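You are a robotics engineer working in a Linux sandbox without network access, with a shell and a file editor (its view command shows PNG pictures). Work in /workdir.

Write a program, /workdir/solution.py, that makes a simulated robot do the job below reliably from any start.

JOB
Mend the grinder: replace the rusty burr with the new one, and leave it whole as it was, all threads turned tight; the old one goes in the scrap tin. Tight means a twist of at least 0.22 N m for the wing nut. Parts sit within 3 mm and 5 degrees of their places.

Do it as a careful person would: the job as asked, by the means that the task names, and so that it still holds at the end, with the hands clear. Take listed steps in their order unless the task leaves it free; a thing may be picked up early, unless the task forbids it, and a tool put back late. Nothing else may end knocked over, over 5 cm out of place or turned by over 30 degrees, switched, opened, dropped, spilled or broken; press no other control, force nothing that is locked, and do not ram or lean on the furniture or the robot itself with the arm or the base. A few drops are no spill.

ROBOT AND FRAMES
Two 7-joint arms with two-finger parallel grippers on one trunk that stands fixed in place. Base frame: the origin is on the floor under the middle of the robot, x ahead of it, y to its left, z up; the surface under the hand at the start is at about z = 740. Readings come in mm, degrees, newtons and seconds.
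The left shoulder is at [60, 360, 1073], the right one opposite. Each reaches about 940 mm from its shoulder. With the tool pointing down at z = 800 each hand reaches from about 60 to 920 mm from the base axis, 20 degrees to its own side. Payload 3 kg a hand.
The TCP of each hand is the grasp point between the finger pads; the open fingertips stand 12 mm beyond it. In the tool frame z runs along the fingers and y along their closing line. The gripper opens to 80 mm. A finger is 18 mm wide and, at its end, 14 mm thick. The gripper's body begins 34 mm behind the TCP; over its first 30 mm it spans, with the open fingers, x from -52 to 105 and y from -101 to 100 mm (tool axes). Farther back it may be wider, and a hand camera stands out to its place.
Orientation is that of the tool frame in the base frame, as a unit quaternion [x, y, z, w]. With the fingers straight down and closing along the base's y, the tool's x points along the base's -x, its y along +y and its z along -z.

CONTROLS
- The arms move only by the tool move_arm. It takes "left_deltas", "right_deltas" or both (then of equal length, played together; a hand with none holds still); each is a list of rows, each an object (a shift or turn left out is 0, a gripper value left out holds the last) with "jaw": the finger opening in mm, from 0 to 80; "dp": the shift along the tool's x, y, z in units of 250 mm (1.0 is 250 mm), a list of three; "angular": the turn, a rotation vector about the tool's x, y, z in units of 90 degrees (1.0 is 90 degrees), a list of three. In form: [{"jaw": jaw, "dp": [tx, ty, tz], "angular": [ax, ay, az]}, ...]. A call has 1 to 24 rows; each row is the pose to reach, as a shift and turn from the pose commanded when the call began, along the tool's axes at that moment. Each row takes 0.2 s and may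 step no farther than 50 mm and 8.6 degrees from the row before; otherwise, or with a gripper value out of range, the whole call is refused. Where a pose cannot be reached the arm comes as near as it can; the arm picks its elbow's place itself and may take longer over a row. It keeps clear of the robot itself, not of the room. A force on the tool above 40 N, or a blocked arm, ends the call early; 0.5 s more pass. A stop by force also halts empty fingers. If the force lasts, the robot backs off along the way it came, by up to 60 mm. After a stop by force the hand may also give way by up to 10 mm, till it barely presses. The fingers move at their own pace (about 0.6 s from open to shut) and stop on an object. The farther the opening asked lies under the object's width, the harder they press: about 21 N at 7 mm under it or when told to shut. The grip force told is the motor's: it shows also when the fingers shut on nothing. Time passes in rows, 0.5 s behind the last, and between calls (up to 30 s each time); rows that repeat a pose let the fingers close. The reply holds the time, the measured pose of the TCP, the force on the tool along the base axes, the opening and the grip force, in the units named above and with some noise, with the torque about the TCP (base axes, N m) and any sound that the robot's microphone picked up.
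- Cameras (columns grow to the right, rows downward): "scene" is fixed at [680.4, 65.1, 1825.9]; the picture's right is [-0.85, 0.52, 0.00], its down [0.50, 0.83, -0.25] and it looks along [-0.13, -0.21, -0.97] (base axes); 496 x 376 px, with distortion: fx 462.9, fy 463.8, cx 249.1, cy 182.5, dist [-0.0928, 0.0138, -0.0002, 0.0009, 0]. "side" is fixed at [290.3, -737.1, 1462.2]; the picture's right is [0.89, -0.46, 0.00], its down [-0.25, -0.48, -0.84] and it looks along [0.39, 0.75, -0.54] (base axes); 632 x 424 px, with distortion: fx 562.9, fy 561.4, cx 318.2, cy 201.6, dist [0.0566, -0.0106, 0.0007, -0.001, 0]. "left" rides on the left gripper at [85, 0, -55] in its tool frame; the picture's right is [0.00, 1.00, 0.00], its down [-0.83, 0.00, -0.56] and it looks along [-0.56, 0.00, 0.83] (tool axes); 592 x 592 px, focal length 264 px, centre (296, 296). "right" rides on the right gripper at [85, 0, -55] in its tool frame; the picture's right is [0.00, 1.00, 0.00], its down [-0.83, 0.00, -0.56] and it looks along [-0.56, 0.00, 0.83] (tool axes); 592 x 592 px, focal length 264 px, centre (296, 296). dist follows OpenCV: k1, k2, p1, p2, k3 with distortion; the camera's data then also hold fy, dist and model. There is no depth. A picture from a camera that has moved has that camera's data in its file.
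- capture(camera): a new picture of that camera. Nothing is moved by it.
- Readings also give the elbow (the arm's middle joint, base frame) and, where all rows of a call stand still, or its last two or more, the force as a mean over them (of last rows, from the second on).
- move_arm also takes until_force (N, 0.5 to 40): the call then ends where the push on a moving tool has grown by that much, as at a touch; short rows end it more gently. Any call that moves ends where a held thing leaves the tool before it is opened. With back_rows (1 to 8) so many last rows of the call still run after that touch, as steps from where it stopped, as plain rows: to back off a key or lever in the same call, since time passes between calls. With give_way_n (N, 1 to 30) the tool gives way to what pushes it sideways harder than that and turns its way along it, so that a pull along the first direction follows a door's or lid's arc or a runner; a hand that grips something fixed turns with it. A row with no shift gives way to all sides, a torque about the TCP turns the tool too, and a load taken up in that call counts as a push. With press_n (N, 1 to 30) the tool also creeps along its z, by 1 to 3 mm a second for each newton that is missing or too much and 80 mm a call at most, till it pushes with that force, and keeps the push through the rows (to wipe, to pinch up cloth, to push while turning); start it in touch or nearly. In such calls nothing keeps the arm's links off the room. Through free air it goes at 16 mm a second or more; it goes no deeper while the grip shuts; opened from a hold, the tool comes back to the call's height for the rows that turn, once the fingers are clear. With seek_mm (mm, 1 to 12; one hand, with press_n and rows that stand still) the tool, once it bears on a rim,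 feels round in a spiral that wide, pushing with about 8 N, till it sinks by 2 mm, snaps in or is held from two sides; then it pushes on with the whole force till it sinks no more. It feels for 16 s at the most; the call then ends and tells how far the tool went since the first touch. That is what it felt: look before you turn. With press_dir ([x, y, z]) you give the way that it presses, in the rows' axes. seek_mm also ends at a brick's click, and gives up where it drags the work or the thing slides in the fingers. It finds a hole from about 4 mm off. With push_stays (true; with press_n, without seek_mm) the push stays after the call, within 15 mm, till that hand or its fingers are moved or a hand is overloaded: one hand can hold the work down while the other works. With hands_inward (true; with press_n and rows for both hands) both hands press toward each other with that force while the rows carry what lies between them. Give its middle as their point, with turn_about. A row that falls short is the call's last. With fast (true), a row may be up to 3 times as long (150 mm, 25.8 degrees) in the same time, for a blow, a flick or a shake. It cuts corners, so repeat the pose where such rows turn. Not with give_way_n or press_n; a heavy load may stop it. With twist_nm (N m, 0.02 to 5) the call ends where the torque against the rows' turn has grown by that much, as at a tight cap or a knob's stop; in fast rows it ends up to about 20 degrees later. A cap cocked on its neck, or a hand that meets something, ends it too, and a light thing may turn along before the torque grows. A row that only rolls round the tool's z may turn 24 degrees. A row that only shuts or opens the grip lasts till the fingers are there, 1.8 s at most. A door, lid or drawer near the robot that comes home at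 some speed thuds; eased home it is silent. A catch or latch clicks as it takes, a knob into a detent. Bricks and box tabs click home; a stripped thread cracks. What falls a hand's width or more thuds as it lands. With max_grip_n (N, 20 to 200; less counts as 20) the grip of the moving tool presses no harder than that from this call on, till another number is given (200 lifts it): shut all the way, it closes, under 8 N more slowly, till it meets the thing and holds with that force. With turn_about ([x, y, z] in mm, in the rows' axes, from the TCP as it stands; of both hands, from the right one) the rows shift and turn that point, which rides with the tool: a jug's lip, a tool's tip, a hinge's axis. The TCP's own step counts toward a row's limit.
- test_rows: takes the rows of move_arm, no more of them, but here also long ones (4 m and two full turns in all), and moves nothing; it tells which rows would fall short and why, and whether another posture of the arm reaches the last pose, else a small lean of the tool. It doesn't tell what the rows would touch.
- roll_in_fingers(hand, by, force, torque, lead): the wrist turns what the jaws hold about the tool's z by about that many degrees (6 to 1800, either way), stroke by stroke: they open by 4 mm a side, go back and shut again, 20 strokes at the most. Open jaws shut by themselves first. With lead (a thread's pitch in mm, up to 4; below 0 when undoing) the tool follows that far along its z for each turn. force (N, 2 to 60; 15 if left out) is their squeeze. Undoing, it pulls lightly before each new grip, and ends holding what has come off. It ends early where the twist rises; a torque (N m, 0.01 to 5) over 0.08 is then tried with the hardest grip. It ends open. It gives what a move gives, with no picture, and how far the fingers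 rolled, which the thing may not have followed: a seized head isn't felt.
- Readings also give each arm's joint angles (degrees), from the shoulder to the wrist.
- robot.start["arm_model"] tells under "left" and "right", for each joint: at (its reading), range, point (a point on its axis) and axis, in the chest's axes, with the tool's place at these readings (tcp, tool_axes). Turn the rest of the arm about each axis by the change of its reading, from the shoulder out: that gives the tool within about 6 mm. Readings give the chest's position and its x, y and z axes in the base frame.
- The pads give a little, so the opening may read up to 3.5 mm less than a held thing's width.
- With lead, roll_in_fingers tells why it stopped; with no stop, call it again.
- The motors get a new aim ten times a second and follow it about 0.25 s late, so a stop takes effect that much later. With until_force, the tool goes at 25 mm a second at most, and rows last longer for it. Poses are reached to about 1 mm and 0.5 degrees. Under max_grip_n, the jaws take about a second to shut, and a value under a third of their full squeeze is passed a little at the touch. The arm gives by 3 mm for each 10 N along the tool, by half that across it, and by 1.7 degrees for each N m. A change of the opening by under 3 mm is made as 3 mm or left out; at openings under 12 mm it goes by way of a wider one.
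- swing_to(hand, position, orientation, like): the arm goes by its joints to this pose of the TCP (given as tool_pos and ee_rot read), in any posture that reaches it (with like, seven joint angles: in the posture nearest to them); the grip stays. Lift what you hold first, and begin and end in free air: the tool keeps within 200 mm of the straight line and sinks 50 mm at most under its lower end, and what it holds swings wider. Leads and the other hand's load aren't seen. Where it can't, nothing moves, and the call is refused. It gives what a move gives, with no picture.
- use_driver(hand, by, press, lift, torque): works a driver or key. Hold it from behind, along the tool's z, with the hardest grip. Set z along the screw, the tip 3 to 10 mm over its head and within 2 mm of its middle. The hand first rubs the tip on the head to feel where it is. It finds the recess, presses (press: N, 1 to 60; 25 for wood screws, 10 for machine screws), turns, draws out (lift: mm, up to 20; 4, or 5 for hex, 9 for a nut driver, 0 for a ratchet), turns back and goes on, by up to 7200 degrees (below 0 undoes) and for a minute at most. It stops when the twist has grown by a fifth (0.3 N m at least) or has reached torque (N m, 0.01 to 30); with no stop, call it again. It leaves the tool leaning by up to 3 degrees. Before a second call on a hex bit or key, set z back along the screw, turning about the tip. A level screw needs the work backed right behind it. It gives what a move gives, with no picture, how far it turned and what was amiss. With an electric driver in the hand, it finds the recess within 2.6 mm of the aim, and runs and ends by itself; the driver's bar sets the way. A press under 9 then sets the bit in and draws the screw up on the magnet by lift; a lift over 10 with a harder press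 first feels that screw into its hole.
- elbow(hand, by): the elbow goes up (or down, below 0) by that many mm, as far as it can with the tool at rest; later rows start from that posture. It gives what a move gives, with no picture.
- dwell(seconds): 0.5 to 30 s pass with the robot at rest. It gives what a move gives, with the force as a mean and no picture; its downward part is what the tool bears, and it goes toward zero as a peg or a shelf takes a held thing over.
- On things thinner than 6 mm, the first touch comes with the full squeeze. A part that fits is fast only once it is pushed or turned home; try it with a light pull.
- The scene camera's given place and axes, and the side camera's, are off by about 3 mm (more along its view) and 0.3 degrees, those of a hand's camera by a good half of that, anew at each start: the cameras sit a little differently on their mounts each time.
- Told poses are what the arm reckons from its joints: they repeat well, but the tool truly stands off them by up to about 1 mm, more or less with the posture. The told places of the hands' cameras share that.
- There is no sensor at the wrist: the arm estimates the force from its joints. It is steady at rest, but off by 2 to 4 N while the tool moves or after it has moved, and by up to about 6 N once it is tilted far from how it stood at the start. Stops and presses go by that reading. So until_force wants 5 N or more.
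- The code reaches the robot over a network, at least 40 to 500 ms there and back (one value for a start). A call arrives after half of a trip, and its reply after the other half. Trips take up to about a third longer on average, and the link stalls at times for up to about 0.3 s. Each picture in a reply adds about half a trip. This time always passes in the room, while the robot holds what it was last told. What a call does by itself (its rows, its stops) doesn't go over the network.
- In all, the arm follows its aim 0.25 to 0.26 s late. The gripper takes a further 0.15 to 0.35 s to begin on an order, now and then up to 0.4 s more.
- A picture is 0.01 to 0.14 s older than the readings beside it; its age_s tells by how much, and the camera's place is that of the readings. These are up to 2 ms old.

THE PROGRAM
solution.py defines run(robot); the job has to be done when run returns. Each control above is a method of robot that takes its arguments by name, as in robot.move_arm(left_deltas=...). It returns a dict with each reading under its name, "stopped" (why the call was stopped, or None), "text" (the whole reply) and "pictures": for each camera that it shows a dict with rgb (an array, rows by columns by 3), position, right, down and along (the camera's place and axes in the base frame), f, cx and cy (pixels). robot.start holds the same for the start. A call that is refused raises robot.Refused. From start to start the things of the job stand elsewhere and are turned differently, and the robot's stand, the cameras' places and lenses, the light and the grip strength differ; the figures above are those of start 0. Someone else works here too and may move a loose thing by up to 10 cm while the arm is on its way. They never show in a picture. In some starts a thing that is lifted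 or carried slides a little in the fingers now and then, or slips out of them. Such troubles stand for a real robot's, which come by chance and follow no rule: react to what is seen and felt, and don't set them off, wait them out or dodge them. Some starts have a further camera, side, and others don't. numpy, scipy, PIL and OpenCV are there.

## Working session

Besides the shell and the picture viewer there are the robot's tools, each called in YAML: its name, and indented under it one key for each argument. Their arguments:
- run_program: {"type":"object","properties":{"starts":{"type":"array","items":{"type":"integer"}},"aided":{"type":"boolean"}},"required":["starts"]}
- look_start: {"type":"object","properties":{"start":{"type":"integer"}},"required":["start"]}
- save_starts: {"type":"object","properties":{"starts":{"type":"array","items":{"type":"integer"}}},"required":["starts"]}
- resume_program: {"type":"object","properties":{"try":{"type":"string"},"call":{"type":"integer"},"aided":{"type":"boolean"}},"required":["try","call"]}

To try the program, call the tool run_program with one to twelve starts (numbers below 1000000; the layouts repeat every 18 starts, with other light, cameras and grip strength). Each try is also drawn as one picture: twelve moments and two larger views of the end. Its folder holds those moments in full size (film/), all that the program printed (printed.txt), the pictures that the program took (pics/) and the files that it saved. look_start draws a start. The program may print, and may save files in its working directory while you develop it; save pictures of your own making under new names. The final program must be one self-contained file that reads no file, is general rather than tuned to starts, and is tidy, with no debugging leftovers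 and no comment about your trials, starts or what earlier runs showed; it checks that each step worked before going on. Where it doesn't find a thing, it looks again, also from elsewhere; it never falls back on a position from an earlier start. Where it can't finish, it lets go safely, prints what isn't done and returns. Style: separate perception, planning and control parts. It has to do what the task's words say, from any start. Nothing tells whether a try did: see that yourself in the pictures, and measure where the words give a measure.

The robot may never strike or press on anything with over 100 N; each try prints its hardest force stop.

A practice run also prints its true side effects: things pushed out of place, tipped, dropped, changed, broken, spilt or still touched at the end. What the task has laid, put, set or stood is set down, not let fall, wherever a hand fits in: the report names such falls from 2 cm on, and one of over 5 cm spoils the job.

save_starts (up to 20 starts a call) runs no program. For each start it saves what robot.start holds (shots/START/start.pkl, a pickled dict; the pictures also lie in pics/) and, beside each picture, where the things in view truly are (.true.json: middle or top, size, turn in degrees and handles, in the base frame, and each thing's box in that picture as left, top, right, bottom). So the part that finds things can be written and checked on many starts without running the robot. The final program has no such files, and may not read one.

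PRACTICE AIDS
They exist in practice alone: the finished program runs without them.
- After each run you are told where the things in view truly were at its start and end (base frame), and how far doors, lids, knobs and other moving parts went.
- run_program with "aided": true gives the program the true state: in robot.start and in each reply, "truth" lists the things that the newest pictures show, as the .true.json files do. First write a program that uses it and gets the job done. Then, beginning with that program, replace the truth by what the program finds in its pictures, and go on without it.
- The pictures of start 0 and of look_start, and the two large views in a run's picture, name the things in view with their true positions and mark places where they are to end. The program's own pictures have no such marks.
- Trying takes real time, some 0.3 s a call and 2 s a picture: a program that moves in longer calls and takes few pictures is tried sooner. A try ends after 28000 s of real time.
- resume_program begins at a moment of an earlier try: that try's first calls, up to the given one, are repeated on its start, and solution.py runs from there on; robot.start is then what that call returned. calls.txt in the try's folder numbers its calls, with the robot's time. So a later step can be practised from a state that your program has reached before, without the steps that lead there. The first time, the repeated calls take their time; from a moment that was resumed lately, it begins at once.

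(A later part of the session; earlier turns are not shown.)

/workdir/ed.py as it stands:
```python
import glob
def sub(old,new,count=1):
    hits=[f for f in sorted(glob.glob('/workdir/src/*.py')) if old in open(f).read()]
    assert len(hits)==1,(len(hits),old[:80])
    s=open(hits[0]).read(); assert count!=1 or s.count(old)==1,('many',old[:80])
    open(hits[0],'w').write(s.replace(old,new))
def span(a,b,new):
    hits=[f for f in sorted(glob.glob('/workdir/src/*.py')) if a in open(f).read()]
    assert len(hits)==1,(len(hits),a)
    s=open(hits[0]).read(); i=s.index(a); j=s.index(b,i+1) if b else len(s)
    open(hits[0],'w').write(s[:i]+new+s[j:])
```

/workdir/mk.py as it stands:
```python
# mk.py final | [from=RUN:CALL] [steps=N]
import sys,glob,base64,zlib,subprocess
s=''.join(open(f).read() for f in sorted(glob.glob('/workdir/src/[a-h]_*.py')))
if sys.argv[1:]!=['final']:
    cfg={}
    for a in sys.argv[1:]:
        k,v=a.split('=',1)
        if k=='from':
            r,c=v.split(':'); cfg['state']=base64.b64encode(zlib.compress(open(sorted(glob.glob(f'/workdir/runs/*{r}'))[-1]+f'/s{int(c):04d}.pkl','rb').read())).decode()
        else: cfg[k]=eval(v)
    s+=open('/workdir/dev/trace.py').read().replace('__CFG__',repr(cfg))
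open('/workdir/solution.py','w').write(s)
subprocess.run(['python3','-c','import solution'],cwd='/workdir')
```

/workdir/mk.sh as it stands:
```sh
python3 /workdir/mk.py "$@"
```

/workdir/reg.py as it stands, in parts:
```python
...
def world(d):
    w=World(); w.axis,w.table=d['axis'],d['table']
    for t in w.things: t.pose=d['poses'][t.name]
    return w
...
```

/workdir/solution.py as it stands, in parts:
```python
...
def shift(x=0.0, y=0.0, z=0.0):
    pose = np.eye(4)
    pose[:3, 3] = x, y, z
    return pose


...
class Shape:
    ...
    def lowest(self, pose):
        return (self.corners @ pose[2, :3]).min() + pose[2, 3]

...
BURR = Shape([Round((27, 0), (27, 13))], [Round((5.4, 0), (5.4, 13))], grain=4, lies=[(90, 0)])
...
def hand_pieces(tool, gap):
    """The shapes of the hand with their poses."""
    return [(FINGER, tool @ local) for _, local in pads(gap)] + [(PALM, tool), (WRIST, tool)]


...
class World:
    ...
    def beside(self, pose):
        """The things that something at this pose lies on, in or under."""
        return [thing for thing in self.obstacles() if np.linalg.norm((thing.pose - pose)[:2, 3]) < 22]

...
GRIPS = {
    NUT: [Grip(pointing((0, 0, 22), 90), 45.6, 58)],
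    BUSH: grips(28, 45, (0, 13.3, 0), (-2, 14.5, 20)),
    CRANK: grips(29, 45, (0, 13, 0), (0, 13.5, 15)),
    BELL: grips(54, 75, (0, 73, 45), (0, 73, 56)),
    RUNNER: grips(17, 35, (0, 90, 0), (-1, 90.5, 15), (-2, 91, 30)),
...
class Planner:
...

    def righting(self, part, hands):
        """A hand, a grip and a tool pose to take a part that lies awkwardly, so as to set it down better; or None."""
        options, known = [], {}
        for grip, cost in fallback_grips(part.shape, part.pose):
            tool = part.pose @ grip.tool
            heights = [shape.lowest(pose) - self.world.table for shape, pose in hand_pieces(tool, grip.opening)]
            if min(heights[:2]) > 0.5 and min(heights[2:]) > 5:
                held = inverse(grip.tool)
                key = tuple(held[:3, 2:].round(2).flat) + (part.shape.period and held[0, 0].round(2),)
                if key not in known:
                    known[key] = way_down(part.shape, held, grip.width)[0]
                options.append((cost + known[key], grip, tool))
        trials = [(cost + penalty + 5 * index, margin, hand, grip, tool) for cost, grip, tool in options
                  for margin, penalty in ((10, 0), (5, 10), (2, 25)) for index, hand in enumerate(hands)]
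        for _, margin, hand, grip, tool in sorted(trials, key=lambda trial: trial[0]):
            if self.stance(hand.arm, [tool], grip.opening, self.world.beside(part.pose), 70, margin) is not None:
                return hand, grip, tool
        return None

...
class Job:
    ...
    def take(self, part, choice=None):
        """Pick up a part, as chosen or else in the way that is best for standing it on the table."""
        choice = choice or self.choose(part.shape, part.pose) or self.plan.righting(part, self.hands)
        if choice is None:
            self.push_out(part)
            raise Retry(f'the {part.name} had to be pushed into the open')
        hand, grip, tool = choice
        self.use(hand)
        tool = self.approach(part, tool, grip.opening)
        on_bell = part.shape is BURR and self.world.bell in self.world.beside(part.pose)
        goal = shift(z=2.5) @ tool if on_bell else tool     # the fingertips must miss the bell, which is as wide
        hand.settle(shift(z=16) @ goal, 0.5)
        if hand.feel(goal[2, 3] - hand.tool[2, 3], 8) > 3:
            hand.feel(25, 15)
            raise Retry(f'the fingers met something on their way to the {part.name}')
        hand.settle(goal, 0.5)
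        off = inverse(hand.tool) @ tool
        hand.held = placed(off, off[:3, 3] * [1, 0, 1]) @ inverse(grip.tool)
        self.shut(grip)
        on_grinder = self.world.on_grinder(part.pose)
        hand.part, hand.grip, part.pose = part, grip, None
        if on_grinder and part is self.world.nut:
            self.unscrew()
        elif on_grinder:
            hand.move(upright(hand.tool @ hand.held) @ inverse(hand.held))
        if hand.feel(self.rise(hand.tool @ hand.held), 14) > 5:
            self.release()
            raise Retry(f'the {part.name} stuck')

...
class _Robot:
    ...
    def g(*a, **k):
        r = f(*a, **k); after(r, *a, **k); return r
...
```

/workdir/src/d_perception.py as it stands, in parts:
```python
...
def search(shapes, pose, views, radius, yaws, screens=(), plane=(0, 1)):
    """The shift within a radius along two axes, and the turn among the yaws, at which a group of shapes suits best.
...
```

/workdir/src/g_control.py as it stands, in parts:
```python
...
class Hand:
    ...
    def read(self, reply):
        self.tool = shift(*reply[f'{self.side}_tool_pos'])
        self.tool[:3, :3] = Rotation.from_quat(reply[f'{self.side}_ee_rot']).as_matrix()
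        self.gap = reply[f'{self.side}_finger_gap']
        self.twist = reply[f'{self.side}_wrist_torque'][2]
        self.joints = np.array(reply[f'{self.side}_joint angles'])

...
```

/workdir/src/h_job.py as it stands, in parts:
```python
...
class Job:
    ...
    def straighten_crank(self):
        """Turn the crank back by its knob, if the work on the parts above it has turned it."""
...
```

run_program:
  starts: [173,171,127,120,78,70,97,95,82,133,136,73]
  aided: true

```text
start 173: the program ran to its end; ended at 1283 s after 555 calls; force stops 0; side effects: none; picture: runs/056_start173/film.png
truly, at the start (base frame, mm): burr middle [611.0, -137.0, 746.0], turned -69.0 degrees; grinder runner middle [820.0, -140.0, 861.0], turned -90.0 degrees; grinder bell middle [820.0, -140.0, 841.0], turned -90.0 degrees; grinder crank middle [820.0, -173.0, 916.0], turned -90.0 degrees; brass bush middle [820.0, -140.0, 909.0], turned -90.0 degrees; wing nut middle [820.0, -140.0, 924.0], turned -90.0 degrees; scrap tin top [756.0, -2.0, 744.0], turned -169.0 degrees
truly, at the end (base frame, mm): burr middle [820.0, -139.0, 811.0], turned -84.0 degrees; grinder runner middle [820.0, -139.0, 861.0], turned -90.0 degrees; grinder bell middle [821.0, -140.0, 841.0], turned -98.0 degrees; grinder crank middle [820.0, -172.0, 916.0], turned -91.0 degrees; brass bush middle [821.0, -139.0, 909.0], turned -176.0 degrees; wing nut middle [820.0, -140.0, 924.0], turned 20.0 degrees; rusty burr middle [756.0, -1.0, 750.0], turned -81.0 degrees; scrap tin top [756.0, -2.0, 744.0], turned -169.0 degrees; folded teal t-shirt middle [672.0, 756.0, 771.0], turned -89.0 degrees; folded teal t-shirt middle [675.0, 760.0, 750.0], turned -91.0 degrees
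fit the bell: the bell slipped
Done: the new burr is fitted, the nut is tight and the rusty burr is in the tin.

start 171: the program ran to its end; ended at 1354 s after 570 calls; force stops 0; side effects: none; picture: runs/056_start171/film.png
truly, at the start (base frame, mm): burr middle [748.0, 0.0, 746.0], turned -33.0 degrees; grinder runner middle [770.0, -140.0, 861.0], turned -90.0 degrees; grinder bell middle [770.0, -140.0, 841.0], turned -90.0 degrees; grinder crank middle [770.0, -173.0, 916.0], turned -90.0 degrees; brass bush middle [770.0, -140.0, 909.0], turned -90.0 degrees; wing nut middle [770.0, -140.0, 924.0], turned -90.0 degrees; scrap tin top [759.0, 181.0, 744.0], turned -80.0 degrees
truly, at the end (base frame, mm): burr middle [770.0, -139.0, 811.0], turned -33.0 degrees; grinder runner middle [770.0, -139.0, 861.0], turned -90.0 degrees; grinder bell middle [770.0, -139.0, 841.0], turned -102.0 degrees; grinder crank middle [770.0, -172.0, 916.0], turned -90.0 degrees; brass bush middle [771.0, -139.0, 909.0], turned -91.0 degrees; wing nut middle [770.0, -140.0, 924.0], turned 18.0 degrees; rusty burr middle [759.0, 181.0, 750.0], turned -50.0 degrees; scrap tin top [759.0, 181.0, 744.0], turned -80.0 degrees; folded teal t-shirt middle [622.0, 755.0, 771.0], turned -89.0 degrees; folded teal t-shirt middle [625.0, 760.0, 750.0], turned -91.0 degrees
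take off the wing nut: the wing nut slipped
fit the crank: the crank slipped
Done: the new burr is fitted, the nut is tight and the rusty burr is in the tin.
withdraw: the hand was held up on its way

start 127: the program ran to its end; ended at 1416 s after 529 calls; force stops 1, the hardest at 40 N; side effects: none; picture: runs/056_start127/film.png
truly, at the start (base frame, mm): burr middle [673.0, -58.0, 746.0], turned -116.0 degrees; grinder runner middle [720.0, -190.0, 861.0], turned -90.0 degrees; grinder bell middle [720.0, -190.0, 841.0], turned -90.0 degrees; grinder crank middle [720.0, -223.0, 916.0], turned -90.0 degrees; brass bush middle [720.0, -190.0, 909.0], turned -90.0 degrees; wing nut middle [720.0, -190.0, 924.0], turned -90.0 degrees; scrap tin top [660.0, 108.0, 744.0], turned -93.0 degrees; scrap tin middle [660.0, 108.0, 752.0], turned -93.0 degrees
truly, at the end (base frame, mm): burr middle [721.0, -189.0, 811.0], turned -163.0 degrees; grinder runner middle [720.0, -189.0, 861.0], turned -91.0 degrees; grinder bell middle [720.0, -190.0, 841.0], turned -85.0 degrees; grinder crank middle [719.0, -222.0, 916.0], turned -92.0 degrees; brass bush middle [721.0, -190.0, 909.0], turned -93.0 degrees; wing nut middle [720.0, -190.0, 924.0], turned 15.0 degrees; rusty burr middle [662.0, 108.0, 750.0], turned -42.0 degrees; scrap tin top [660.0, 108.0, 744.0], turned -93.0 degrees; folded teal t-shirt middle [572.0, 705.0, 771.0], turned -89.0 degrees; folded teal t-shirt middle [575.0, 709.0, 750.0], turned -91.0 degrees
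fit the bell: there is no room for the hand with the bell as it is held
Done: the new burr is fitted, the nut is tight and the rusty burr is in the tin.

start 120: the program ran to its end; ended at 1462 s after 607 calls; force stops 0; side effects: none; picture: runs/056_start120/film.png
truly, at the start (base frame, mm): burr middle [607.0, -71.0, 746.0], turned 165.0 degrees; grinder runner middle [670.0, -190.0, 861.0], turned -90.0 degrees; grinder bell middle [670.0, -190.0, 841.0], turned -90.0 degrees; grinder crank middle [670.0, -223.0, 916.0], turned -90.0 degrees; brass bush middle [670.0, -190.0, 909.0], turned -90.0 degrees; wing nut middle [670.0, -190.0, 924.0], turned -90.0 degrees; scrap tin top [775.0, 82.0, 744.0], turned -65.0 degrees
truly, at the end (base frame, mm): burr middle [670.0, -191.0, 811.0], turned -98.0 degrees; grinder runner middle [670.0, -190.0, 861.0], turned -180.0 degrees; grinder bell middle [670.0, -191.0, 841.0], turned -83.0 degrees; grinder crank middle [670.0, -222.0, 916.0], turned -90.0 degrees; brass bush middle [671.0, -190.0, 909.0], turned -88.0 degrees; wing nut middle [670.0, -190.0, 924.0], turned 20.0 degrees; rusty burr middle [775.0, 82.0, 750.0], turned -32.0 degrees; scrap tin top [775.0, 82.0, 744.0], turned -65.0 degrees; folded teal t-shirt middle [522.0, 705.0, 771.0], turned -89.0 degrees; folded teal t-shirt middle [525.0, 709.0, 750.0], turned -91.0 degrees
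take off the bush: the bush slipped
take off the runner: the runner slipped
take off the runner: the runner is not where it was
fit the new burr: the new burr is not where it was
screw the wing nut tight: the wing nut slipped
Done: the new burr is fitted, the nut is tight and the rusty burr is in the tin.

start 78: the program ran to its end; ended at 1298 s after 528 calls; force stops 0; side effects: none; picture: runs/056_start78/film.png
truly, at the start (base frame, mm): burr middle [532.0, -215.0, 746.0], turned 25.0 degrees; grinder runner middle [670.0, -190.0, 861.0], turned -90.0 degrees; grinder bell middle [670.0, -190.0, 841.0], turned -90.0 degrees; grinder crank middle [670.0, -223.0, 916.0], turned -90.0 degrees; brass bush middle [670.0, -190.0, 909.0], turned -90.0 degrees; wing nut middle [670.0, -190.0, 924.0], turned -90.0 degrees; scrap tin top [776.0, 107.0, 744.0], turned -89.0 degrees; scrap tin middle [776.0, 107.0, 752.0], turned -89.0 degrees
truly, at the end (base frame, mm): burr middle [670.0, -189.0, 811.0], turned 41.0 degrees; grinder runner middle [671.0, -190.0, 861.0], turned -90.0 degrees; grinder bell middle [670.0, -191.0, 841.0], turned -84.0 degrees; grinder crank middle [671.0, -223.0, 916.0], turned -90.0 degrees; brass bush middle [671.0, -189.0, 909.0], turned -91.0 degrees; wing nut middle [670.0, -190.0, 924.0], turned 87.0 degrees; rusty burr middle [776.0, 108.0, 750.0], turned -74.0 degrees; scrap tin top [776.0, 107.0, 744.0], turned -89.0 degrees; folded teal t-shirt middle [522.0, 705.0, 771.0], turned -89.0 degrees; folded teal t-shirt middle [525.0, 710.0, 750.0], turned -91.0 degrees
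fit the new burr: the new burr is not where it was
Done: the new burr is fitted, the nut is tight and the rusty burr is in the tin.

start 70: the program ran to its end; ended at 1290 s after 545 calls; force stops 0; side effects: none; picture: runs/056_start70/film.png
truly, at the start (base frame, mm): burr middle [515.0, -106.0, 746.0], turned 60.0 degrees; grinder runner middle [670.0, -240.0, 861.0], turned -90.0 degrees; grinder bell middle [670.0, -240.0, 841.0], turned -90.0 degrees; grinder crank middle [670.0, -273.0, 916.0], turned -90.0 degrees; brass bush middle [670.0, -240.0, 909.0], turned -90.0 degrees; wing nut middle [670.0, -240.0, 924.0], turned -90.0 degrees; scrap tin top [642.0, -86.0, 744.0], turned 80.0 degrees; scrap tin middle [642.0, -86.0, 752.0], turned 80.0 degrees
truly, at the end (base frame, mm): burr middle [670.0, -240.0, 811.0], turned 60.0 degrees; grinder runner middle [670.0, -240.0, 861.0], turned -91.0 degrees; grinder bell middle [670.0, -240.0, 841.0], turned -89.0 degrees; grinder crank middle [670.0, -273.0, 916.0], turned -91.0 degrees; brass bush middle [671.0, -239.0, 909.0], turned -90.0 degrees; wing nut middle [670.0, -240.0, 924.0], turned -172.0 degrees; rusty burr middle [646.0, -84.0, 750.0], turned -100.0 degrees; scrap tin top [644.0, -86.0, 744.0], turned 80.0 degrees; folded teal t-shirt middle [522.0, 655.0, 771.0], turned -89.0 degrees
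take off the wing nut: the wing nut slipped
fit the new burr: the new burr slipped
Done: the new burr is fitted, the nut is tight and the rusty burr is in the tin.

start 97: the program ran to its end; ended at 1340 s after 541 calls; force stops 0; side effects: none; picture: runs/056_start97/film.png
truly, at the start (base frame, mm): burr middle [567.0, -90.0, 746.0], turned 137.0 degrees; grinder runner middle [720.0, -190.0, 861.0], turned -90.0 degrees; grinder bell middle [720.0, -190.0, 841.0], turned -90.0 degrees; grinder crank middle [720.0, -223.0, 916.0], turned -90.0 degrees; brass bush middle [720.0, -190.0, 909.0], turned -90.0 degrees; wing nut middle [720.0, -190.0, 924.0], turned -90.0 degrees; scrap tin top [677.0, 141.0, 744.0], turned -94.0 degrees; scrap tin middle [677.0, 141.0, 752.0], turned -94.0 degrees
truly, at the end (base frame, mm): burr middle [720.0, -190.0, 811.0], turned 64.0 degrees; grinder runner middle [720.0, -190.0, 861.0], turned -90.0 degrees; grinder bell middle [721.0, -190.0, 841.0], turned -80.0 degrees; grinder crank middle [719.0, -223.0, 916.0], turned -92.0 degrees; brass bush middle [721.0, -190.0, 909.0], turned -84.0 degrees; wing nut middle [720.0, -190.0, 924.0], turned 13.0 degrees; rusty burr middle [678.0, 140.0, 750.0], turned 11.0 degrees; scrap tin top [677.0, 141.0, 744.0], turned -94.0 degrees; folded teal t-shirt middle [572.0, 705.0, 771.0], turned -89.0 degrees; folded teal t-shirt middle [575.0, 709.0, 750.0], turned -91.0 degrees
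fit the new burr: the new burr slipped
screw the wing nut tight: the wing nut slipped
Done: the new burr is fitted, the nut is tight and the rusty burr is in the tin.

start 95: the program ran to its end; ended at 1308 s after 542 calls; force stops 0; side effects: none; picture: runs/056_start95/film.png
truly, at the start (base frame, mm): burr middle [787.0, -152.0, 746.0], turned 124.0 degrees; grinder runner middle [670.0, -140.0, 861.0], turned -90.0 degrees; grinder bell middle [670.0, -140.0, 841.0], turned -90.0 degrees; grinder crank middle [670.0, -173.0, 916.0], turned -90.0 degrees; brass bush middle [670.0, -140.0, 909.0], turned -90.0 degrees; wing nut middle [670.0, -140.0, 924.0], turned -90.0 degrees; scrap tin top [746.0, 172.0, 744.0], turned -128.0 degrees; scrap tin middle [746.0, 172.0, 752.0], turned -128.0 degrees
truly, at the end (base frame, mm): burr middle [671.0, -140.0, 811.0], turned 116.0 degrees; grinder runner middle [670.0, -140.0, 861.0], turned -90.0 degrees; grinder bell middle [671.0, -140.0, 841.0], turned -92.0 degrees; grinder crank middle [669.0, -173.0, 916.0], turned -92.0 degrees; brass bush middle [671.0, -140.0, 909.0], turned -93.0 degrees; wing nut middle [670.0, -140.0, 924.0], turned 28.0 degrees; rusty burr middle [746.0, 172.0, 750.0], turned 7.0 degrees; scrap tin top [746.0, 172.0, 744.0], turned -128.0 degrees; folded teal t-shirt middle [522.0, 755.0, 771.0], turned -89.0 degrees; folded teal t-shirt middle [525.0, 759.0, 750.0], turned -91.0 degrees
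take off the runner: the runner slipped
Done: the new burr is fitted, the nut is tight and the rusty burr is in the tin.

start 82: the program ran to its end; ended at 1537 s after 600 calls; force stops 0; side effects: none; picture: runs/056_start82/film.png
truly, at the start (base frame, mm): burr middle [806.0, -142.0, 746.0], turned -36.0 degrees; grinder runner middle [720.0, -190.0, 861.0], turned -90.0 degrees; grinder bell middle [720.0, -190.0, 841.0], turned -90.0 degrees; grinder crank middle [720.0, -223.0, 916.0], turned -90.0 degrees; brass bush middle [720.0, -190.0, 909.0], turned -90.0 degrees; wing nut middle [720.0, -190.0, 924.0], turned -90.0 degrees; scrap tin top [755.0, 93.0, 744.0], turned -80.0 degrees
truly, at the end (base frame, mm): burr middle [720.0, -190.0, 811.0], turned 174.0 degrees; grinder runner middle [720.0, -189.0, 861.0], turned -91.0 degrees; grinder bell middle [720.0, -189.0, 841.0], turned -79.0 degrees; grinder crank middle [719.0, -222.0, 916.0], turned -91.0 degrees; brass bush middle [721.0, -190.0, 909.0], turned -87.0 degrees; wing nut middle [720.0, -190.0, 924.0], turned 17.0 degrees; rusty burr middle [754.0, 97.0, 750.0], turned -24.0 degrees; scrap tin top [755.0, 93.0, 744.0], turned -80.0 degrees; folded teal t-shirt middle [572.0, 705.0, 771.0], turned -89.0 degrees; folded teal t-shirt middle [575.0, 709.0, 750.0], turned -91.0 degrees
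take off the bush: the bush slipped
take off the bell: the bell slipped
fit the bush: the bush slipped
Done: the new burr is fitted, the nut is tight and the rusty burr is in the tin.

start 133: the program ran to its end; ended at 1254 s after 534 calls; force stops 0; side effects: none; picture: runs/056_start133/film.png
truly, at the start (base frame, mm): burr middle [567.0, -90.0, 746.0], turned 137.0 degrees; grinder runner middle [720.0, -190.0, 861.0], turned -90.0 degrees; grinder bell middle [720.0, -190.0, 841.0], turned -90.0 degrees; grinder crank middle [720.0, -223.0, 916.0], turned -90.0 degrees; brass bush middle [720.0, -190.0, 909.0], turned -90.0 degrees; wing nut middle [720.0, -190.0, 924.0], turned -90.0 degrees; scrap tin top [677.0, 141.0, 744.0], turned -94.0 degrees; scrap tin middle [677.0, 141.0, 752.0], turned -94.0 degrees
truly, at the end (base frame, mm): burr middle [721.0, -189.0, 811.0], turned 75.0 degrees; grinder runner middle [720.0, -189.0, 861.0], turned -90.0 degrees; grinder bell middle [721.0, -190.0, 841.0], turned -100.0 degrees; grinder crank middle [720.0, -222.0, 916.0], turned -91.0 degrees; brass bush middle [721.0, -189.0, 909.0], turned -130.0 degrees; wing nut middle [720.0, -190.0, 924.0], turned 18.0 degrees; rusty burr middle [677.0, 140.0, 750.0], turned 56.0 degrees; scrap tin top [677.0, 141.0, 744.0], turned -94.0 degrees; folded teal t-shirt middle [572.0, 705.0, 771.0], turned -89.0 degrees; folded teal t-shirt middle [575.0, 710.0, 750.0], turned -91.0 degrees
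fit the bush: the bush slipped
Done: the new burr is fitted, the nut is tight and the rusty burr is in the tin.
withdraw: the hand was held up on its way

start 136: the program ran to its end; ended at 1515 s after 600 calls; force stops 0; side effects: none; picture: runs/056_start136/film.png
truly, at the start (base frame, mm): burr middle [806.0, -142.0, 746.0], turned -36.0 degrees; grinder runner middle [720.0, -190.0, 861.0], turned -90.0 degrees; grinder bell middle [720.0, -190.0, 841.0], turned -90.0 degrees; grinder crank middle [720.0, -223.0, 916.0], turned -90.0 degrees; brass bush middle [720.0, -190.0, 909.0], turned -90.0 degrees; wing nut middle [720.0, -190.0, 924.0], turned -90.0 degrees; scrap tin top [755.0, 93.0, 744.0], turned -80.0 degrees; scrap tin middle [755.0, 93.0, 752.0], turned -80.0 degrees
truly, at the end (base frame, mm): burr middle [720.0, -189.0, 811.0], turned 9.0 degrees; grinder runner middle [719.0, -189.0, 861.0], turned -91.0 degrees; grinder bell middle [721.0, -190.0, 841.0], turned -89.0 degrees; grinder crank middle [719.0, -222.0, 916.0], turned -92.0 degrees; brass bush middle [721.0, -190.0, 909.0], turned -91.0 degrees; wing nut middle [720.0, -190.0, 924.0], turned 18.0 degrees; rusty burr middle [754.0, 97.0, 750.0], turned -21.0 degrees; scrap tin top [755.0, 93.0, 744.0], turned -80.0 degrees; folded teal t-shirt middle [572.0, 705.0, 771.0], turned -89.0 degrees
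put the rusty burr in the tin: the rusty burr slipped
fit the crank: the crank slipped
Done: the new burr is fitted, the nut is tight and the rusty burr is in the tin.

start 73: the program ran to its end; ended at 1251 s after 526 calls; force stops 0; side effects: none; picture: runs/056_start73/film.png
truly, at the start (base frame, mm): burr middle [673.0, -58.0, 746.0], turned -116.0 degrees; grinder runner middle [720.0, -190.0, 861.0], turned -90.0 degrees; grinder bell middle [720.0, -190.0, 841.0], turned -90.0 degrees; grinder crank middle [720.0, -223.0, 916.0], turned -90.0 degrees; brass bush middle [720.0, -190.0, 909.0], turned -90.0 degrees; wing nut middle [720.0, -190.0, 924.0], turned -90.0 degrees; scrap tin top [660.0, 108.0, 744.0], turned -93.0 degrees; scrap tin middle [660.0, 108.0, 752.0], turned -93.0 degrees
truly, at the end (base frame, mm): burr middle [720.0, -189.0, 811.0], turned -146.0 degrees; grinder runner middle [720.0, -189.0, 861.0], turned -90.0 degrees; grinder bell middle [720.0, -191.0, 841.0], turned -74.0 degrees; grinder crank middle [720.0, -222.0, 916.0], turned -90.0 degrees; brass bush middle [721.0, -190.0, 909.0], turned -90.0 degrees; wing nut middle [720.0, -190.0, 924.0], turned 11.0 degrees; rusty burr middle [660.0, 108.0, 750.0], turned -33.0 degrees; scrap tin top [660.0, 108.0, 744.0], turned -93.0 degrees; folded teal t-shirt middle [572.0, 705.0, 771.0], turned -89.0 degrees; folded teal t-shirt middle [575.0, 709.0, 750.0], turned -91.0 degrees
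Done: the new burr is fitted, the nut is tight and the rusty burr is in the tin.
```

```bash
cd /workdir; cat runs/056_start*/printed.txt | grep -c slipped; n=$(grep -n "passed its limit" runs/056_start127/log.txt | head -1 | cut -d: -f1); sed -n "$((n-14)),$((n+10))p" runs/056_start127/log.txt | grep -v LOOK | sed 's/  */ /g;s/J[-0-9,]* //' | cut -c1-200; for d in runs/056_start*; do echo -n "$(basename $d) "; grep "tighten_nut r" $d/log.txt | tail -7 | head -5 | sed -E 's/.*\] y(-?[0-9]+) .*Tz (-?[0-9.]+) J.*/\1:\2/' | tr '\n' ' '; grep -c "straighten_crank.shut" $d/log.txt; done
```

```text
17
c339 876s approach.look_from.travel r [ 719. -188. 958.6] y90 l44 e [-1.2 1.9 0.3] gap 74.6 F [-0.2 -1.6 -3.5] Tz -0.35 
c341 883s approach.look_from.travel r [ 518.9 -115.1 820.2] y150 l1 e [-0.2 0.5 -2. ] gap 44.8 F [-0.5 -0.4 -1.2] Tz -0.1 
c342 883s FOLLOW crank True 0.68 [ 519.8 -116.1 739.4] y150.1 t0.0 err [-0.6 0.2 -0.1] tyaw 150 ttilt 0
c343 886s fetch.take.approach r [ 519.6 -116.1 780.2] y150 l1 e [-0.2 0. -2.2] gap 44.8 F [-0.7 -0.7 -3.2] Tz 0.0 
c344 886s FOLLOW crank True 0.65 [ 519.9 -115.9 739.5] y150.1 t0.0 err [-0.5 0.4 -0. ] tyaw 150 ttilt 0
c345 888s fit.fetch.take r [ 520.1 -115.4 766.4] y150 l1 e [ 0.2 0.5 -2.1] gap 44.8 F [ 1. 0.4 -2.4] Tz -0.02 
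c346 890s fit.fetch.take r [ 520.3 -116.4 768.7] y150 l1 e [ 0.6 0. -1.8] gap 44.8 F [ 1.4 -0.1 -2.7] Tz 0.01 
c347 891s fit.fetch.take r [ 519. -115.6 768.6] y150 l1 e [-0.3 0.3 -1.9] gap 44.8 F [ 2. -0.6 -3. ] Tz 0.01 
c348 893s fit.fetch.take r [ 520.1 -115.4 768.2] y150 l1 e [-0.1 0.8 -2.3] gap 44.8 F [ 1.6 -0.4 -3.1] Tz -0.04 
c349 897s fit.fetch.take r [ 519.9 -115.5 753.2] y150 l1 e [-0.3 0.7 -1.6] gap 44.8 F [ 1.4 -1. -0.7] Tz -0.11 {'until_force': 8} 
c350 899s fit.fetch.take r [ 520.4 -115.8 752.5] y150 l0 e [0.5 0.1 0. ] gap 44.5 F [ 0. -1.5 4.1] Tz -0.03 
c351 900s fit.fetch.take r [ 520.3 -115.9 752.5] y150 l0 e [0.9 0.1 0. ] gap 44.8 F [ 2.2 -1.1 3.8] Tz -0.05 
c352 902s STOP fetch.take.shut [519.5, -116.2, 752.3] stopped in row 1 (right hand): the force on the tool passed its limit at 40 N (the readings are from after the stop); the commanded pose is now th
c352 902s fetch.take.shut r [ 519.5 -116.2 752.3] y150 l0 e [ 0.1 -0.2 -0.2] gap 32.3 F [ 2. 0.1 -1. ] Tz -0.19 row 1 the force on the tool passed its limit at 40 N (the readings are from after the st
c353 904s fetch.take.shut r [ 519.4 -116.2 752.3] y150 l0 e [-0.1 0. 0. ] gap 28.2 F [ 2. -0.1 -0.8] Tz -0.21 
c354 908s fit.fetch.take r [ 519. -116.3 822.1] y150 l0 e [-0.5 -0.1 -0.2] gap 28.2 F [ 2.8 0.3 -3.1] Tz -0.13 {'until_force': 14} 
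c355 911s line_up.look_from.travel r [ 518.8 -115.9 958.4] y150 l0 e [-0.7 0.3 -0.1] gap 28.2 F [-0.5 -0.1 -4.1] Tz -0.18 
c358 927s line_up.look_from.travel r [ 695.4 -190.1 947.2] y-90 l0 e [-0.1 -0.2 -0.2] gap 28.2 F [ 0.2 0.3 -3.3] Tz -0.03 
c360 929s fit.line_up r [ 745.2 -190.3 948.2] y-90 l1 e [-0.3 -0.1 0.8] gap 28.2 F [ 0.3 0.1 -2.7] Tz -0.24 
c361 929s SPINDLE 0.61 [-0.1, 0.1, -0.1]
c361 929s FOLLOW runner True 0.58 [ 720.5 -190.1 816.9] y89.6 t0.0 err [-0.5 -0.1 -0.1] tyaw -90 ttilt 0
056_start120 91:-0.06 7:0.01 -26:0.15 -29:0.65 -31:0.67 0
056_start127 -28:-0.02 -31:-0.1 -33:0.4 -36:0.7 -39:0.77 0
056_start133 6:0.06 -26:0.2 -28:0.47 -31:0.66 -34:0.89 0
056_start136 5:0.2 -27:0.6 -29:0.74 -32:0.8 -35:0.93 0
056_start171 -27:0.07 -29:0.02 -31:0.52 -34:0.8 -37:0.84 0
056_start173 -21:0.36 -24:0.63 -27:0.55 -29:0.86 -32:0.79 0
056_start70 -37:0.45 -40:0.86 -42:0.11 -44:0.6 -47:0.88 0
056_start73 -32:0.06 -35:0.01 -38:0.16 -40:0.84 -42:1.18 0
056_start78 90:-0.02 42:0.09 39:0.48 37:0.66 33:0.69 0
056_start82 6:-0.22 -27:0.12 -30:0.42 -32:0.69 -35:0.59 0
056_start95 95:0.26 11:0.27 -19:0.47 -22:0.78 -24:1.0 0
056_start97 -31:0.56 -33:0.92 -37:0.46 -39:0.97 -42:0.98 0
```

```bash
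cd /workdir; cat > tz.py <<'EOF'
import glob,re,numpy as np,collections
R=collections.defaultdict(list)
for f in sorted(glob.glob('runs/0[345]*_start*/log.txt')):
    L=open(f).read().split('\n'); name=None; table=None
    for i,l in enumerate(L):
        if 'AXIS' in l: table=float(l.split('[')[1].split(']')[0].split()[2])
        m=re.search(r'FOLLOW (.*?) True \S+ \[(.*?)\]',l)
        if m: name=m[1]; pz=float(m[2].split()[2]); k=i
        if 'take.shut' in l and 'STOP' not in l and name and pz<745 and table:
            rows=[x for x in L[k:i] if 'take ' in x and ' F ' in x]
            if len(rows)<2 or 'take.shut' in L[i-1] or 'l0' not in l and 'l1 ' not in l: continue
            fz=lambda x: float(re.search(r'F \[(.*?)\]',x)[1].split()[2])
            z=float(l.split('[')[1].split(']')[0].split()[2])
            free=np.mean([fz(x) for x in rows if float(x.split('[')[1].split(']')[0].split()[2])>z+8] or [np.nan])
            R[name].append((z,pz-table,fz(rows[-1])-free,fz(l)-free))
for n,v in R.items():
    v=np.array(v); print(n,len(v),'z',np.percentile(v[:,0],[0,10,50,90]).round(1),'pose-table',np.percentile(v[:,1],[0,10,50,90]).round(1),'dF>5:',(v[:,2]>5).sum(), 'z of those',np.sort(v[v[:,2]>5,0]).round(1)[:12])
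EOF
python3 tz.py
```

```text
new burr 64 z [752.  753.  753.5 754.2] pose-table [-0.9 -0.6 -0.2  0.2] dF>5: 0 z of those []
runner 76 z [827.2 828.2 829.  829.8] pose-table [-2.7 -2.2 -1.6 -1. ] dF>5: 0 z of those []
crank 76 z [751.1 752.  752.6 753.5] pose-table [-2.1 -1.6 -1.  -0.4] dF>5: 1 z of those [752.4]
bush 85 z [750.9 752.2 753.  753.8] pose-table [-2.3 -1.5 -0.7 -0.2] dF>5: 3 z of those [751.8 752.2 752.4]
wing nut 83 z [760.  761.  761.7 762.5] pose-table [-1.6 -1.1 -0.7 -0.4] dF>5: 0 z of those []
rusty burr 6 z [752.2 752.5 753.4 757.7] pose-table [-0.7 -0.6 -0.1  2.6] dF>5: 0 z of those []
```

```bash
cd /workdir; python3 - <<'EOF'
from ed import *
sub('''        on_bell = part.shape is BURR and self.world.bell in self.world.beside(part.pose)
        goal = shift(z=2.5) @ tool if on_bell else tool     # the fingertips must miss the bell, which is as wide
''','''        goal = shift(z=self.plan.fingertip_lift(part, tool, grip.opening)) @ tool
''')
sub('''    def righting(self, part, hands):
''','''    def fingertip_lift(self, part, tool, gap):
        """How far to raise the tool at a part so that the fingertips miss the table, or the bell under a burr."""
        if part.shape is BURR and self.world.bell in self.world.beside(part.pose):
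            return 2.5
        tips = min(shape.lowest(pose) for shape, pose in hand_pieces(tool, gap)[:2])
        return max(0.0, self.world.table + 1.8 - tips)

    def righting(self, part, hands):
''')
sub("trials = [(cost + penalty + 5 * index, margin, hand, grip, tool) for cost, grip, tool in options\n                  for margin","ranked = [(cost + penalty + 5 * index, margin, hand, grip, tool) for cost, grip, tool in options\n                  for margin")
sub("sorted(trials, key=lambda trial: trial[0])","sorted(ranked, key=lambda option: option[0])")
EOF
sh mk.sh final; awk 'length>120' solution.py | wc -l; grep -c -i -E "_CFG|trial" solution.py; python3 - <<'EOF'
from solution import *
for shape,gs in GRIPS.items():
    print([round(max(0,1.8-min(s.lowest(p) for s,p in hand_pieces(g.tool,g.opening)[:2])),1) for g in gs])
EOF
cp solution.py solution_057.py; rm -rf src_bak7; cp -r src src_bak7
```

```text
0
0
[0]
[0, np.float64(0.7)]
[0, np.float64(1.3)]
[0, 0]
[0, 0, 0]
[0, np.float64(0.3), 0, np.float64(0.4), 0, 0, 0]
```

run_program:
  starts: [175,176,177,178,179,180,181,182,183,184,185,186]

```text
start 175: the program ran to its end; ended at 1250 s after 526 calls; force stops 0; side effects: none; picture: runs/057_start175/film.png
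truly, at the start (base frame, mm): burr middle [769.0, -170.0, 746.0], turned 23.0 degrees; grinder runner middle [770.0, -40.0, 861.0], turned -90.0 degrees; grinder bell middle [770.0, -40.0, 841.0], turned -90.0 degrees; grinder crank middle [770.0, -73.0, 916.0], turned -90.0 degrees; brass bush middle [770.0, -40.0, 909.0], turned -90.0 degrees; wing nut middle [770.0, -40.0, 924.0], turned -90.0 degrees; scrap tin top [632.0, 192.0, 744.0], turned -120.0 degrees
truly, at the end (base frame, mm): burr middle [770.0, -40.0, 811.0], turned 8.0 degrees; grinder runner middle [769.0, -40.0, 861.0], turned -90.0 degrees; grinder bell middle [771.0, -40.0, 841.0], turned -84.0 degrees; grinder crank middle [769.0, -73.0, 916.0], turned -91.0 degrees; brass bush middle [771.0, -40.0, 909.0], turned -91.0 degrees; wing nut middle [770.0, -40.0, 924.0], turned 90.0 degrees; rusty burr middle [632.0, 192.0, 750.0], turned 45.0 degrees; scrap tin top [632.0, 192.0, 744.0], turned -120.0 degrees; folded teal t-shirt middle [622.0, 855.0, 771.0], turned -89.0 degrees; folded teal t-shirt middle [625.0, 859.0, 750.0], turned -91.0 degrees
Done: the new burr is fitted, the nut is tight and the rusty burr is in the tin.

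start 176: the program ran to its end; ended at 1238 s after 516 calls; force stops 0; side effects: none; picture: runs/057_start176/film.png
truly, at the start (base frame, mm): burr middle [585.0, 32.0, 746.0], turned -63.0 degrees; grinder runner middle [670.0, -140.0, 861.0], turned -90.0 degrees; grinder bell middle [670.0, -140.0, 841.0], turned -90.0 degrees; grinder crank middle [670.0, -173.0, 916.0], turned -90.0 degrees; brass bush middle [670.0, -140.0, 909.0], turned -90.0 degrees; wing nut middle [670.0, -140.0, 924.0], turned -90.0 degrees; scrap tin top [721.0, 58.0, 744.0], turned -82.0 degrees
truly, at the end (base frame, mm): burr middle [670.0, -139.0, 811.0], turned -98.0 degrees; grinder runner middle [670.0, -139.0, 861.0], turned -90.0 degrees; grinder bell middle [670.0, -140.0, 841.0], turned -102.0 degrees; grinder crank middle [670.0, -172.0, 916.0], turned -91.0 degrees; brass bush middle [671.0, -139.0, 909.0], turned -92.0 degrees; wing nut middle [670.0, -140.0, 924.0], turned 20.0 degrees; rusty burr middle [721.0, 57.0, 750.0], turned -67.0 degrees; scrap tin top [721.0, 58.0, 744.0], turned -82.0 degrees; folded teal t-shirt middle [525.0, 760.0, 750.0], turned -91.0 degrees
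fit the new burr: the new burr is not where it was
Done: the new burr is fitted, the nut is tight and the rusty burr is in the tin.

start 177: the program ran to its end; ended at 1620 s after 587 calls; force stops 0; side effects: none; picture: runs/057_start177/film.png
truly, at the start (base frame, mm): burr middle [651.0, -131.0, 746.0], turned 151.0 degrees; grinder runner middle [720.0, 10.0, 861.0], turned -90.0 degrees; grinder bell middle [720.0, 10.0, 841.0], turned -90.0 degrees; grinder crank middle [720.0, -23.0, 916.0], turned -90.0 degrees; brass bush middle [720.0, 10.0, 909.0], turned -90.0 degrees; wing nut middle [720.0, 10.0, 924.0], turned -90.0 degrees; scrap tin top [645.0, 279.0, 744.0], turned -102.0 degrees
truly, at the end (base frame, mm): burr middle [720.0, 11.0, 811.0], turned 90.0 degrees; grinder runner middle [720.0, 10.0, 861.0], turned -91.0 degrees; grinder bell middle [721.0, 10.0, 841.0], turned -78.0 degrees; grinder crank middle [720.0, -23.0, 916.0], turned -91.0 degrees; brass bush middle [721.0, 11.0, 909.0], turned -91.0 degrees; wing nut middle [720.0, 10.0, 924.0], turned 32.0 degrees; rusty burr middle [646.0, 280.0, 750.0], turned -13.0 degrees; scrap tin top [645.0, 279.0, 744.0], turned -102.0 degrees
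take off the bell: the bell slipped
fit the new burr: the new burr slipped
Done: the new burr is fitted, the nut is tight and the rusty burr is in the tin.

start 178: the program ran to its end; ended at 1173 s after 496 calls; force stops 0; side effects: none; picture: runs/057_start178/film.png
truly, at the start (base frame, mm): burr middle [515.0, -106.0, 746.0], turned 60.0 degrees; grinder runner middle [670.0, -240.0, 861.0], turned -90.0 degrees; grinder bell middle [670.0, -240.0, 841.0], turned -90.0 degrees; grinder crank middle [670.0, -273.0, 916.0], turned -90.0 degrees; brass bush middle [670.0, -240.0, 909.0], turned -90.0 degrees; wing nut middle [670.0, -240.0, 924.0], turned -90.0 degrees; scrap tin top [642.0, -86.0, 744.0], turned 80.0 degrees
truly, at the end (base frame, mm): burr middle [670.0, -240.0, 811.0], turned 60.0 degrees; grinder runner middle [670.0, -240.0, 861.0], turned -91.0 degrees; grinder bell middle [670.0, -240.0, 841.0], turned -92.0 degrees; grinder crank middle [670.0, -273.0, 916.0], turned -91.0 degrees; brass bush middle [671.0, -240.0, 909.0], turned -91.0 degrees; wing nut middle [670.0, -240.0, 924.0], turned 10.0 degrees; rusty burr middle [641.0, -83.0, 750.0], turned -100.0 degrees; scrap tin top [642.0, -86.0, 744.0], turned 80.0 degrees; folded teal t-shirt middle [522.0, 655.0, 771.0], turned -89.0 degrees; folded teal t-shirt middle [525.0, 659.0, 750.0], turned -91.0 degrees
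Done: the new burr is fitted, the nut is tight and the rusty burr is in the tin.

start 179: the program ran to its end; ended at 1337 s after 543 calls; force stops 0; side effects: none; picture: runs/057_start179/film.png
truly, at the start (base frame, mm): burr middle [505.0, -162.0, 746.0], turned -54.0 degrees; grinder runner middle [670.0, -190.0, 861.0], turned -90.0 degrees; grinder bell middle [670.0, -190.0, 841.0], turned -90.0 degrees; grinder crank middle [670.0, -223.0, 916.0], turned -90.0 degrees; brass bush middle [670.0, -190.0, 909.0], turned -90.0 degrees; wing nut middle [670.0, -190.0, 924.0], turned -90.0 degrees; scrap tin top [681.0, 18.0, 744.0], turned -179.0 degrees
truly, at the end (base frame, mm): burr middle [670.0, -190.0, 811.0], turned -24.0 degrees; grinder runner middle [670.0, -190.0, 861.0], turned -90.0 degrees; grinder bell middle [671.0, -190.0, 841.0], turned 166.0 degrees; grinder crank middle [669.0, -223.0, 916.0], turned -92.0 degrees; brass bush middle [671.0, -189.0, 909.0], turned -92.0 degrees; wing nut middle [670.0, -190.0, 924.0], turned 23.0 degrees; rusty burr middle [682.0, 18.0, 750.0], turned -74.0 degrees; scrap tin top [681.0, 18.0, 744.0], turned -179.0 degrees
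take off the bell: the bell slipped
Done: the new burr is fitted, the nut is tight and the rusty burr is in the tin.

start 180: the program ran to its end; ended at 1276 s after 540 calls; force stops 0; side effects: none; picture: runs/057_start180/film.png
truly, at the start (base frame, mm): burr middle [617.0, -82.0, 746.0], turned 121.0 degrees; grinder runner middle [670.0, -190.0, 861.0], turned -90.0 degrees; grinder bell middle [670.0, -190.0, 841.0], turned -90.0 degrees; grinder crank middle [670.0, -223.0, 916.0], turned -90.0 degrees; brass bush middle [670.0, -190.0, 909.0], turned -90.0 degrees; wing nut middle [670.0, -190.0, 924.0], turned -90.0 degrees; scrap tin top [597.0, 129.0, 744.0], turned -57.0 degrees
truly, at the end (base frame, mm): burr middle [671.0, -190.0, 811.0], turned -150.0 degrees; grinder runner middle [670.0, -190.0, 861.0], turned -90.0 degrees; grinder bell middle [671.0, -190.0, 841.0], turned -74.0 degrees; grinder crank middle [670.0, -223.0, 916.0], turned -91.0 degrees; brass bush middle [671.0, -190.0, 909.0], turned -91.0 degrees; wing nut middle [670.0, -190.0, 924.0], turned 131.0 degrees; rusty burr middle [598.0, 129.0, 750.0], turned -43.0 degrees; scrap tin top [597.0, 129.0, 744.0], turned -57.0 degrees; folded teal t-shirt middle [522.0, 705.0, 771.0], turned -89.0 degrees; folded teal t-shirt middle [525.0, 709.0, 750.0], turned -91.0 degrees
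Done: the new burr is fitted, the nut is tight and the rusty burr is in the tin.

start 181: the program ran to its end; ended at 1211 s after 497 calls; force stops 0; side effects: none; picture: runs/057_start181/film.png
truly, at the start (base frame, mm): burr middle [673.0, -58.0, 746.0], turned -116.0 degrees; grinder runner middle [720.0, -190.0, 861.0], turned -90.0 degrees; grinder bell middle [720.0, -190.0, 841.0], turned -90.0 degrees; grinder crank middle [720.0, -223.0, 916.0], turned -90.0 degrees; brass bush middle [720.0, -190.0, 909.0], turned -90.0 degrees; wing nut middle [720.0, -190.0, 924.0], turned -90.0 degrees; scrap tin top [660.0, 109.0, 744.0], turned -93.0 degrees; scrap tin middle [660.0, 109.0, 752.0], turned -93.0 degrees
truly, at the end (base frame, mm): burr middle [720.0, -189.0, 811.0], turned -146.0 degrees; grinder runner middle [719.0, -190.0, 861.0], turned -90.0 degrees; grinder bell middle [720.0, -189.0, 841.0], turned -96.0 degrees; grinder crank middle [719.0, -223.0, 916.0], turned -91.0 degrees; brass bush middle [721.0, -189.0, 909.0], turned -91.0 degrees; wing nut middle [720.0, -190.0, 924.0], turned 18.0 degrees; rusty burr middle [661.0, 109.0, 750.0], turned -33.0 degrees; scrap tin top [660.0, 109.0, 744.0], turned -93.0 degrees; folded teal t-shirt middle [572.0, 705.0, 771.0], turned -89.0 degrees; folded teal t-shirt middle [575.0, 710.0, 750.0], turned -91.0 degrees
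Done: the new burr is fitted, the nut is tight and the rusty burr is in the tin.

start 182: the program ran to its end; ended at 1564 s after 552 calls; force stops 0; side effects: none; picture: runs/057_start182/film.png
truly, at the start (base frame, mm): burr middle [587.0, -51.0, 746.0], turned 151.0 degrees; grinder runner middle [670.0, -140.0, 861.0], turned -90.0 degrees; grinder bell middle [670.0, -140.0, 841.0], turned -90.0 degrees; grinder crank middle [670.0, -173.0, 916.0], turned -90.0 degrees; brass bush middle [670.0, -140.0, 909.0], turned -90.0 degrees; wing nut middle [670.0, -140.0, 924.0], turned -90.0 degrees; scrap tin top [721.0, 159.0, 744.0], turned -111.0 degrees
truly, at the end (base frame, mm): burr middle [670.0, -140.0, 811.0], turned 75.0 degrees; grinder runner middle [670.0, -141.0, 861.0], turned -90.0 degrees; grinder bell middle [670.0, -140.0, 841.0], turned -88.0 degrees; grinder crank middle [670.0, -174.0, 916.0], turned -91.0 degrees; brass bush middle [671.0, -140.0, 909.0], turned -47.0 degrees; wing nut middle [670.0, -140.0, 924.0], turned 86.0 degrees; rusty burr middle [724.0, 159.0, 750.0], turned -5.0 degrees; scrap tin top [721.0, 159.0, 744.0], turned -111.0 degrees
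fit the bush: the bush slipped
Done: the new burr is fitted, the nut is tight and the rusty burr is in the tin.

start 183: the program ran to its end; ended at 1384 s after 510 calls; force stops 0; side effects: none; picture: runs/057_start183/film.png
truly, at the start (base frame, mm): burr middle [660.0, -1.0, 746.0], turned 137.0 degrees; grinder runner middle [670.0, -140.0, 861.0], turned -90.0 degrees; grinder bell middle [670.0, -140.0, 841.0], turned -90.0 degrees; grinder crank middle [670.0, -173.0, 916.0], turned -90.0 degrees; brass bush middle [670.0, -140.0, 909.0], turned -90.0 degrees; wing nut middle [670.0, -140.0, 924.0], turned -90.0 degrees; scrap tin top [669.0, 148.0, 744.0], turned -56.0 degrees; scrap tin middle [669.0, 148.0, 752.0], turned -56.0 degrees
truly, at the end (base frame, mm): burr middle [670.0, -140.0, 811.0], turned 137.0 degrees; grinder runner middle [670.0, -140.0, 861.0], turned -90.0 degrees; grinder bell middle [671.0, -141.0, 841.0], turned -94.0 degrees; grinder crank middle [670.0, -173.0, 916.0], turned -90.0 degrees; brass bush middle [671.0, -140.0, 909.0], turned -92.0 degrees; wing nut middle [670.0, -140.0, 924.0], turned 23.0 degrees; rusty burr middle [670.0, 148.0, 750.0], turned -86.0 degrees; scrap tin top [669.0, 148.0, 744.0], turned -56.0 degrees; folded teal t-shirt middle [522.0, 755.0, 771.0], turned -89.0 degrees; folded teal t-shirt middle [525.0, 759.0, 750.0], turned -91.0 degrees
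Done: the new burr is fitted, the nut is tight and the rusty burr is in the tin.

start 184: the program ran to its end; ended at 1037 s after 410 calls; force stops 0; side effects: none; picture: runs/057_start184/film.png
truly, at the start (base frame, mm): burr middle [696.0, -278.0, 746.0], turned 20.0 degrees; grinder runner middle [720.0, -90.0, 861.0], turned -90.0 degrees; grinder bell middle [720.0, -90.0, 841.0], turned -90.0 degrees; grinder crank middle [720.0, -123.0, 916.0], turned -90.0 degrees; brass bush middle [720.0, -90.0, 909.0], turned -90.0 degrees; wing nut middle [720.0, -90.0, 924.0], turned -90.0 degrees; scrap tin top [600.0, 115.0, 744.0], turned 24.0 degrees
truly, at the end (base frame, mm): burr middle [720.0, -89.0, 811.0], turned 6.0 degrees; grinder runner middle [720.0, -90.0, 861.0], turned -90.0 degrees; grinder bell middle [720.0, -90.0, 841.0], turned -66.0 degrees; grinder crank middle [1021.0, -343.0, 754.0], turned 137.0 degrees; brass bush middle [530.0, -200.0, 744.0], turned -120.0 degrees; wing nut middle [489.0, -41.0, 751.0], turned 165.0 degrees; rusty burr middle [599.0, 117.0, 750.0], turned -36.0 degrees; scrap tin top [600.0, 115.0, 744.0], turned 24.0 degrees
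take off the wing nut: the wing nut slipped
take off the wing nut: the wing nut slipped
fit the crank: the crank slipped
fit the crank: the crank slipped
Stopped: no hand can get at the crank. Not done: fit the crank; fit the bush; screw the wing nut tight; check the work.

start 185: the program ran to its end; ended at 1342 s after 603 calls; force stops 0; side effects: none; picture: runs/057_start185/film.png
truly, at the start (base frame, mm): burr middle [787.0, -152.0, 746.0], turned 124.0 degrees; grinder runner middle [670.0, -140.0, 861.0], turned -90.0 degrees; grinder bell middle [670.0, -140.0, 841.0], turned -90.0 degrees; grinder crank middle [670.0, -173.0, 916.0], turned -90.0 degrees; brass bush middle [670.0, -140.0, 909.0], turned -90.0 degrees; wing nut middle [670.0, -140.0, 924.0], turned -90.0 degrees; scrap tin top [746.0, 172.0, 744.0], turned -128.0 degrees
truly, at the end (base frame, mm): burr middle [670.0, -141.0, 811.0], turned 119.0 degrees; grinder runner middle [670.0, -140.0, 861.0], turned -91.0 degrees; grinder bell middle [669.0, -140.0, 841.0], turned -95.0 degrees; grinder crank middle [670.0, -173.0, 916.0], turned -91.0 degrees; brass bush middle [671.0, -140.0, 909.0], turned -88.0 degrees; wing nut middle [670.0, -140.0, 924.0], turned 22.0 degrees; rusty burr middle [747.0, 172.0, 750.0], turned -8.0 degrees; scrap tin top [746.0, 172.0, 744.0], turned -128.0 degrees
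Done: the new burr is fitted, the nut is tight and the rusty burr is in the tin.

start 186: the program ran to its end; ended at 1351 s after 525 calls; force stops 0; side effects: none; picture: runs/057_start186/film.png
truly, at the start (base frame, mm): burr middle [532.0, -215.0, 746.0], turned 25.0 degrees; grinder runner middle [670.0, -190.0, 861.0], turned -90.0 degrees; grinder bell middle [670.0, -190.0, 841.0], turned -90.0 degrees; grinder crank middle [670.0, -223.0, 916.0], turned -90.0 degrees; brass bush middle [670.0, -190.0, 909.0], turned -90.0 degrees; wing nut middle [670.0, -190.0, 924.0], turned -90.0 degrees; scrap tin top [776.0, 107.0, 744.0], turned -89.0 degrees
truly, at the end (base frame, mm): burr middle [670.0, -189.0, 811.0], turned 42.0 degrees; grinder runner middle [670.0, -189.0, 861.0], turned -90.0 degrees; grinder bell middle [670.0, -190.0, 841.0], turned -91.0 degrees; grinder crank middle [670.0, -222.0, 916.0], turned -91.0 degrees; brass bush middle [671.0, -190.0, 909.0], turned -92.0 degrees; wing nut middle [670.0, -190.0, 924.0], turned 25.0 degrees; rusty burr middle [777.0, 108.0, 750.0], turned -66.0 degrees; scrap tin top [776.0, 107.0, 744.0], turned -89.0 degrees; folded teal t-shirt middle [522.0, 705.0, 771.0], turned -89.0 degrees; folded teal t-shirt middle [525.0, 709.0, 750.0], turned -91.0 degrees
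put the rusty burr in the tin: the rusty burr had shifted
fit the runner: the runner is not where it was
Done: the new burr is fitted, the nut is tight and the rusty burr is in the tin.
```

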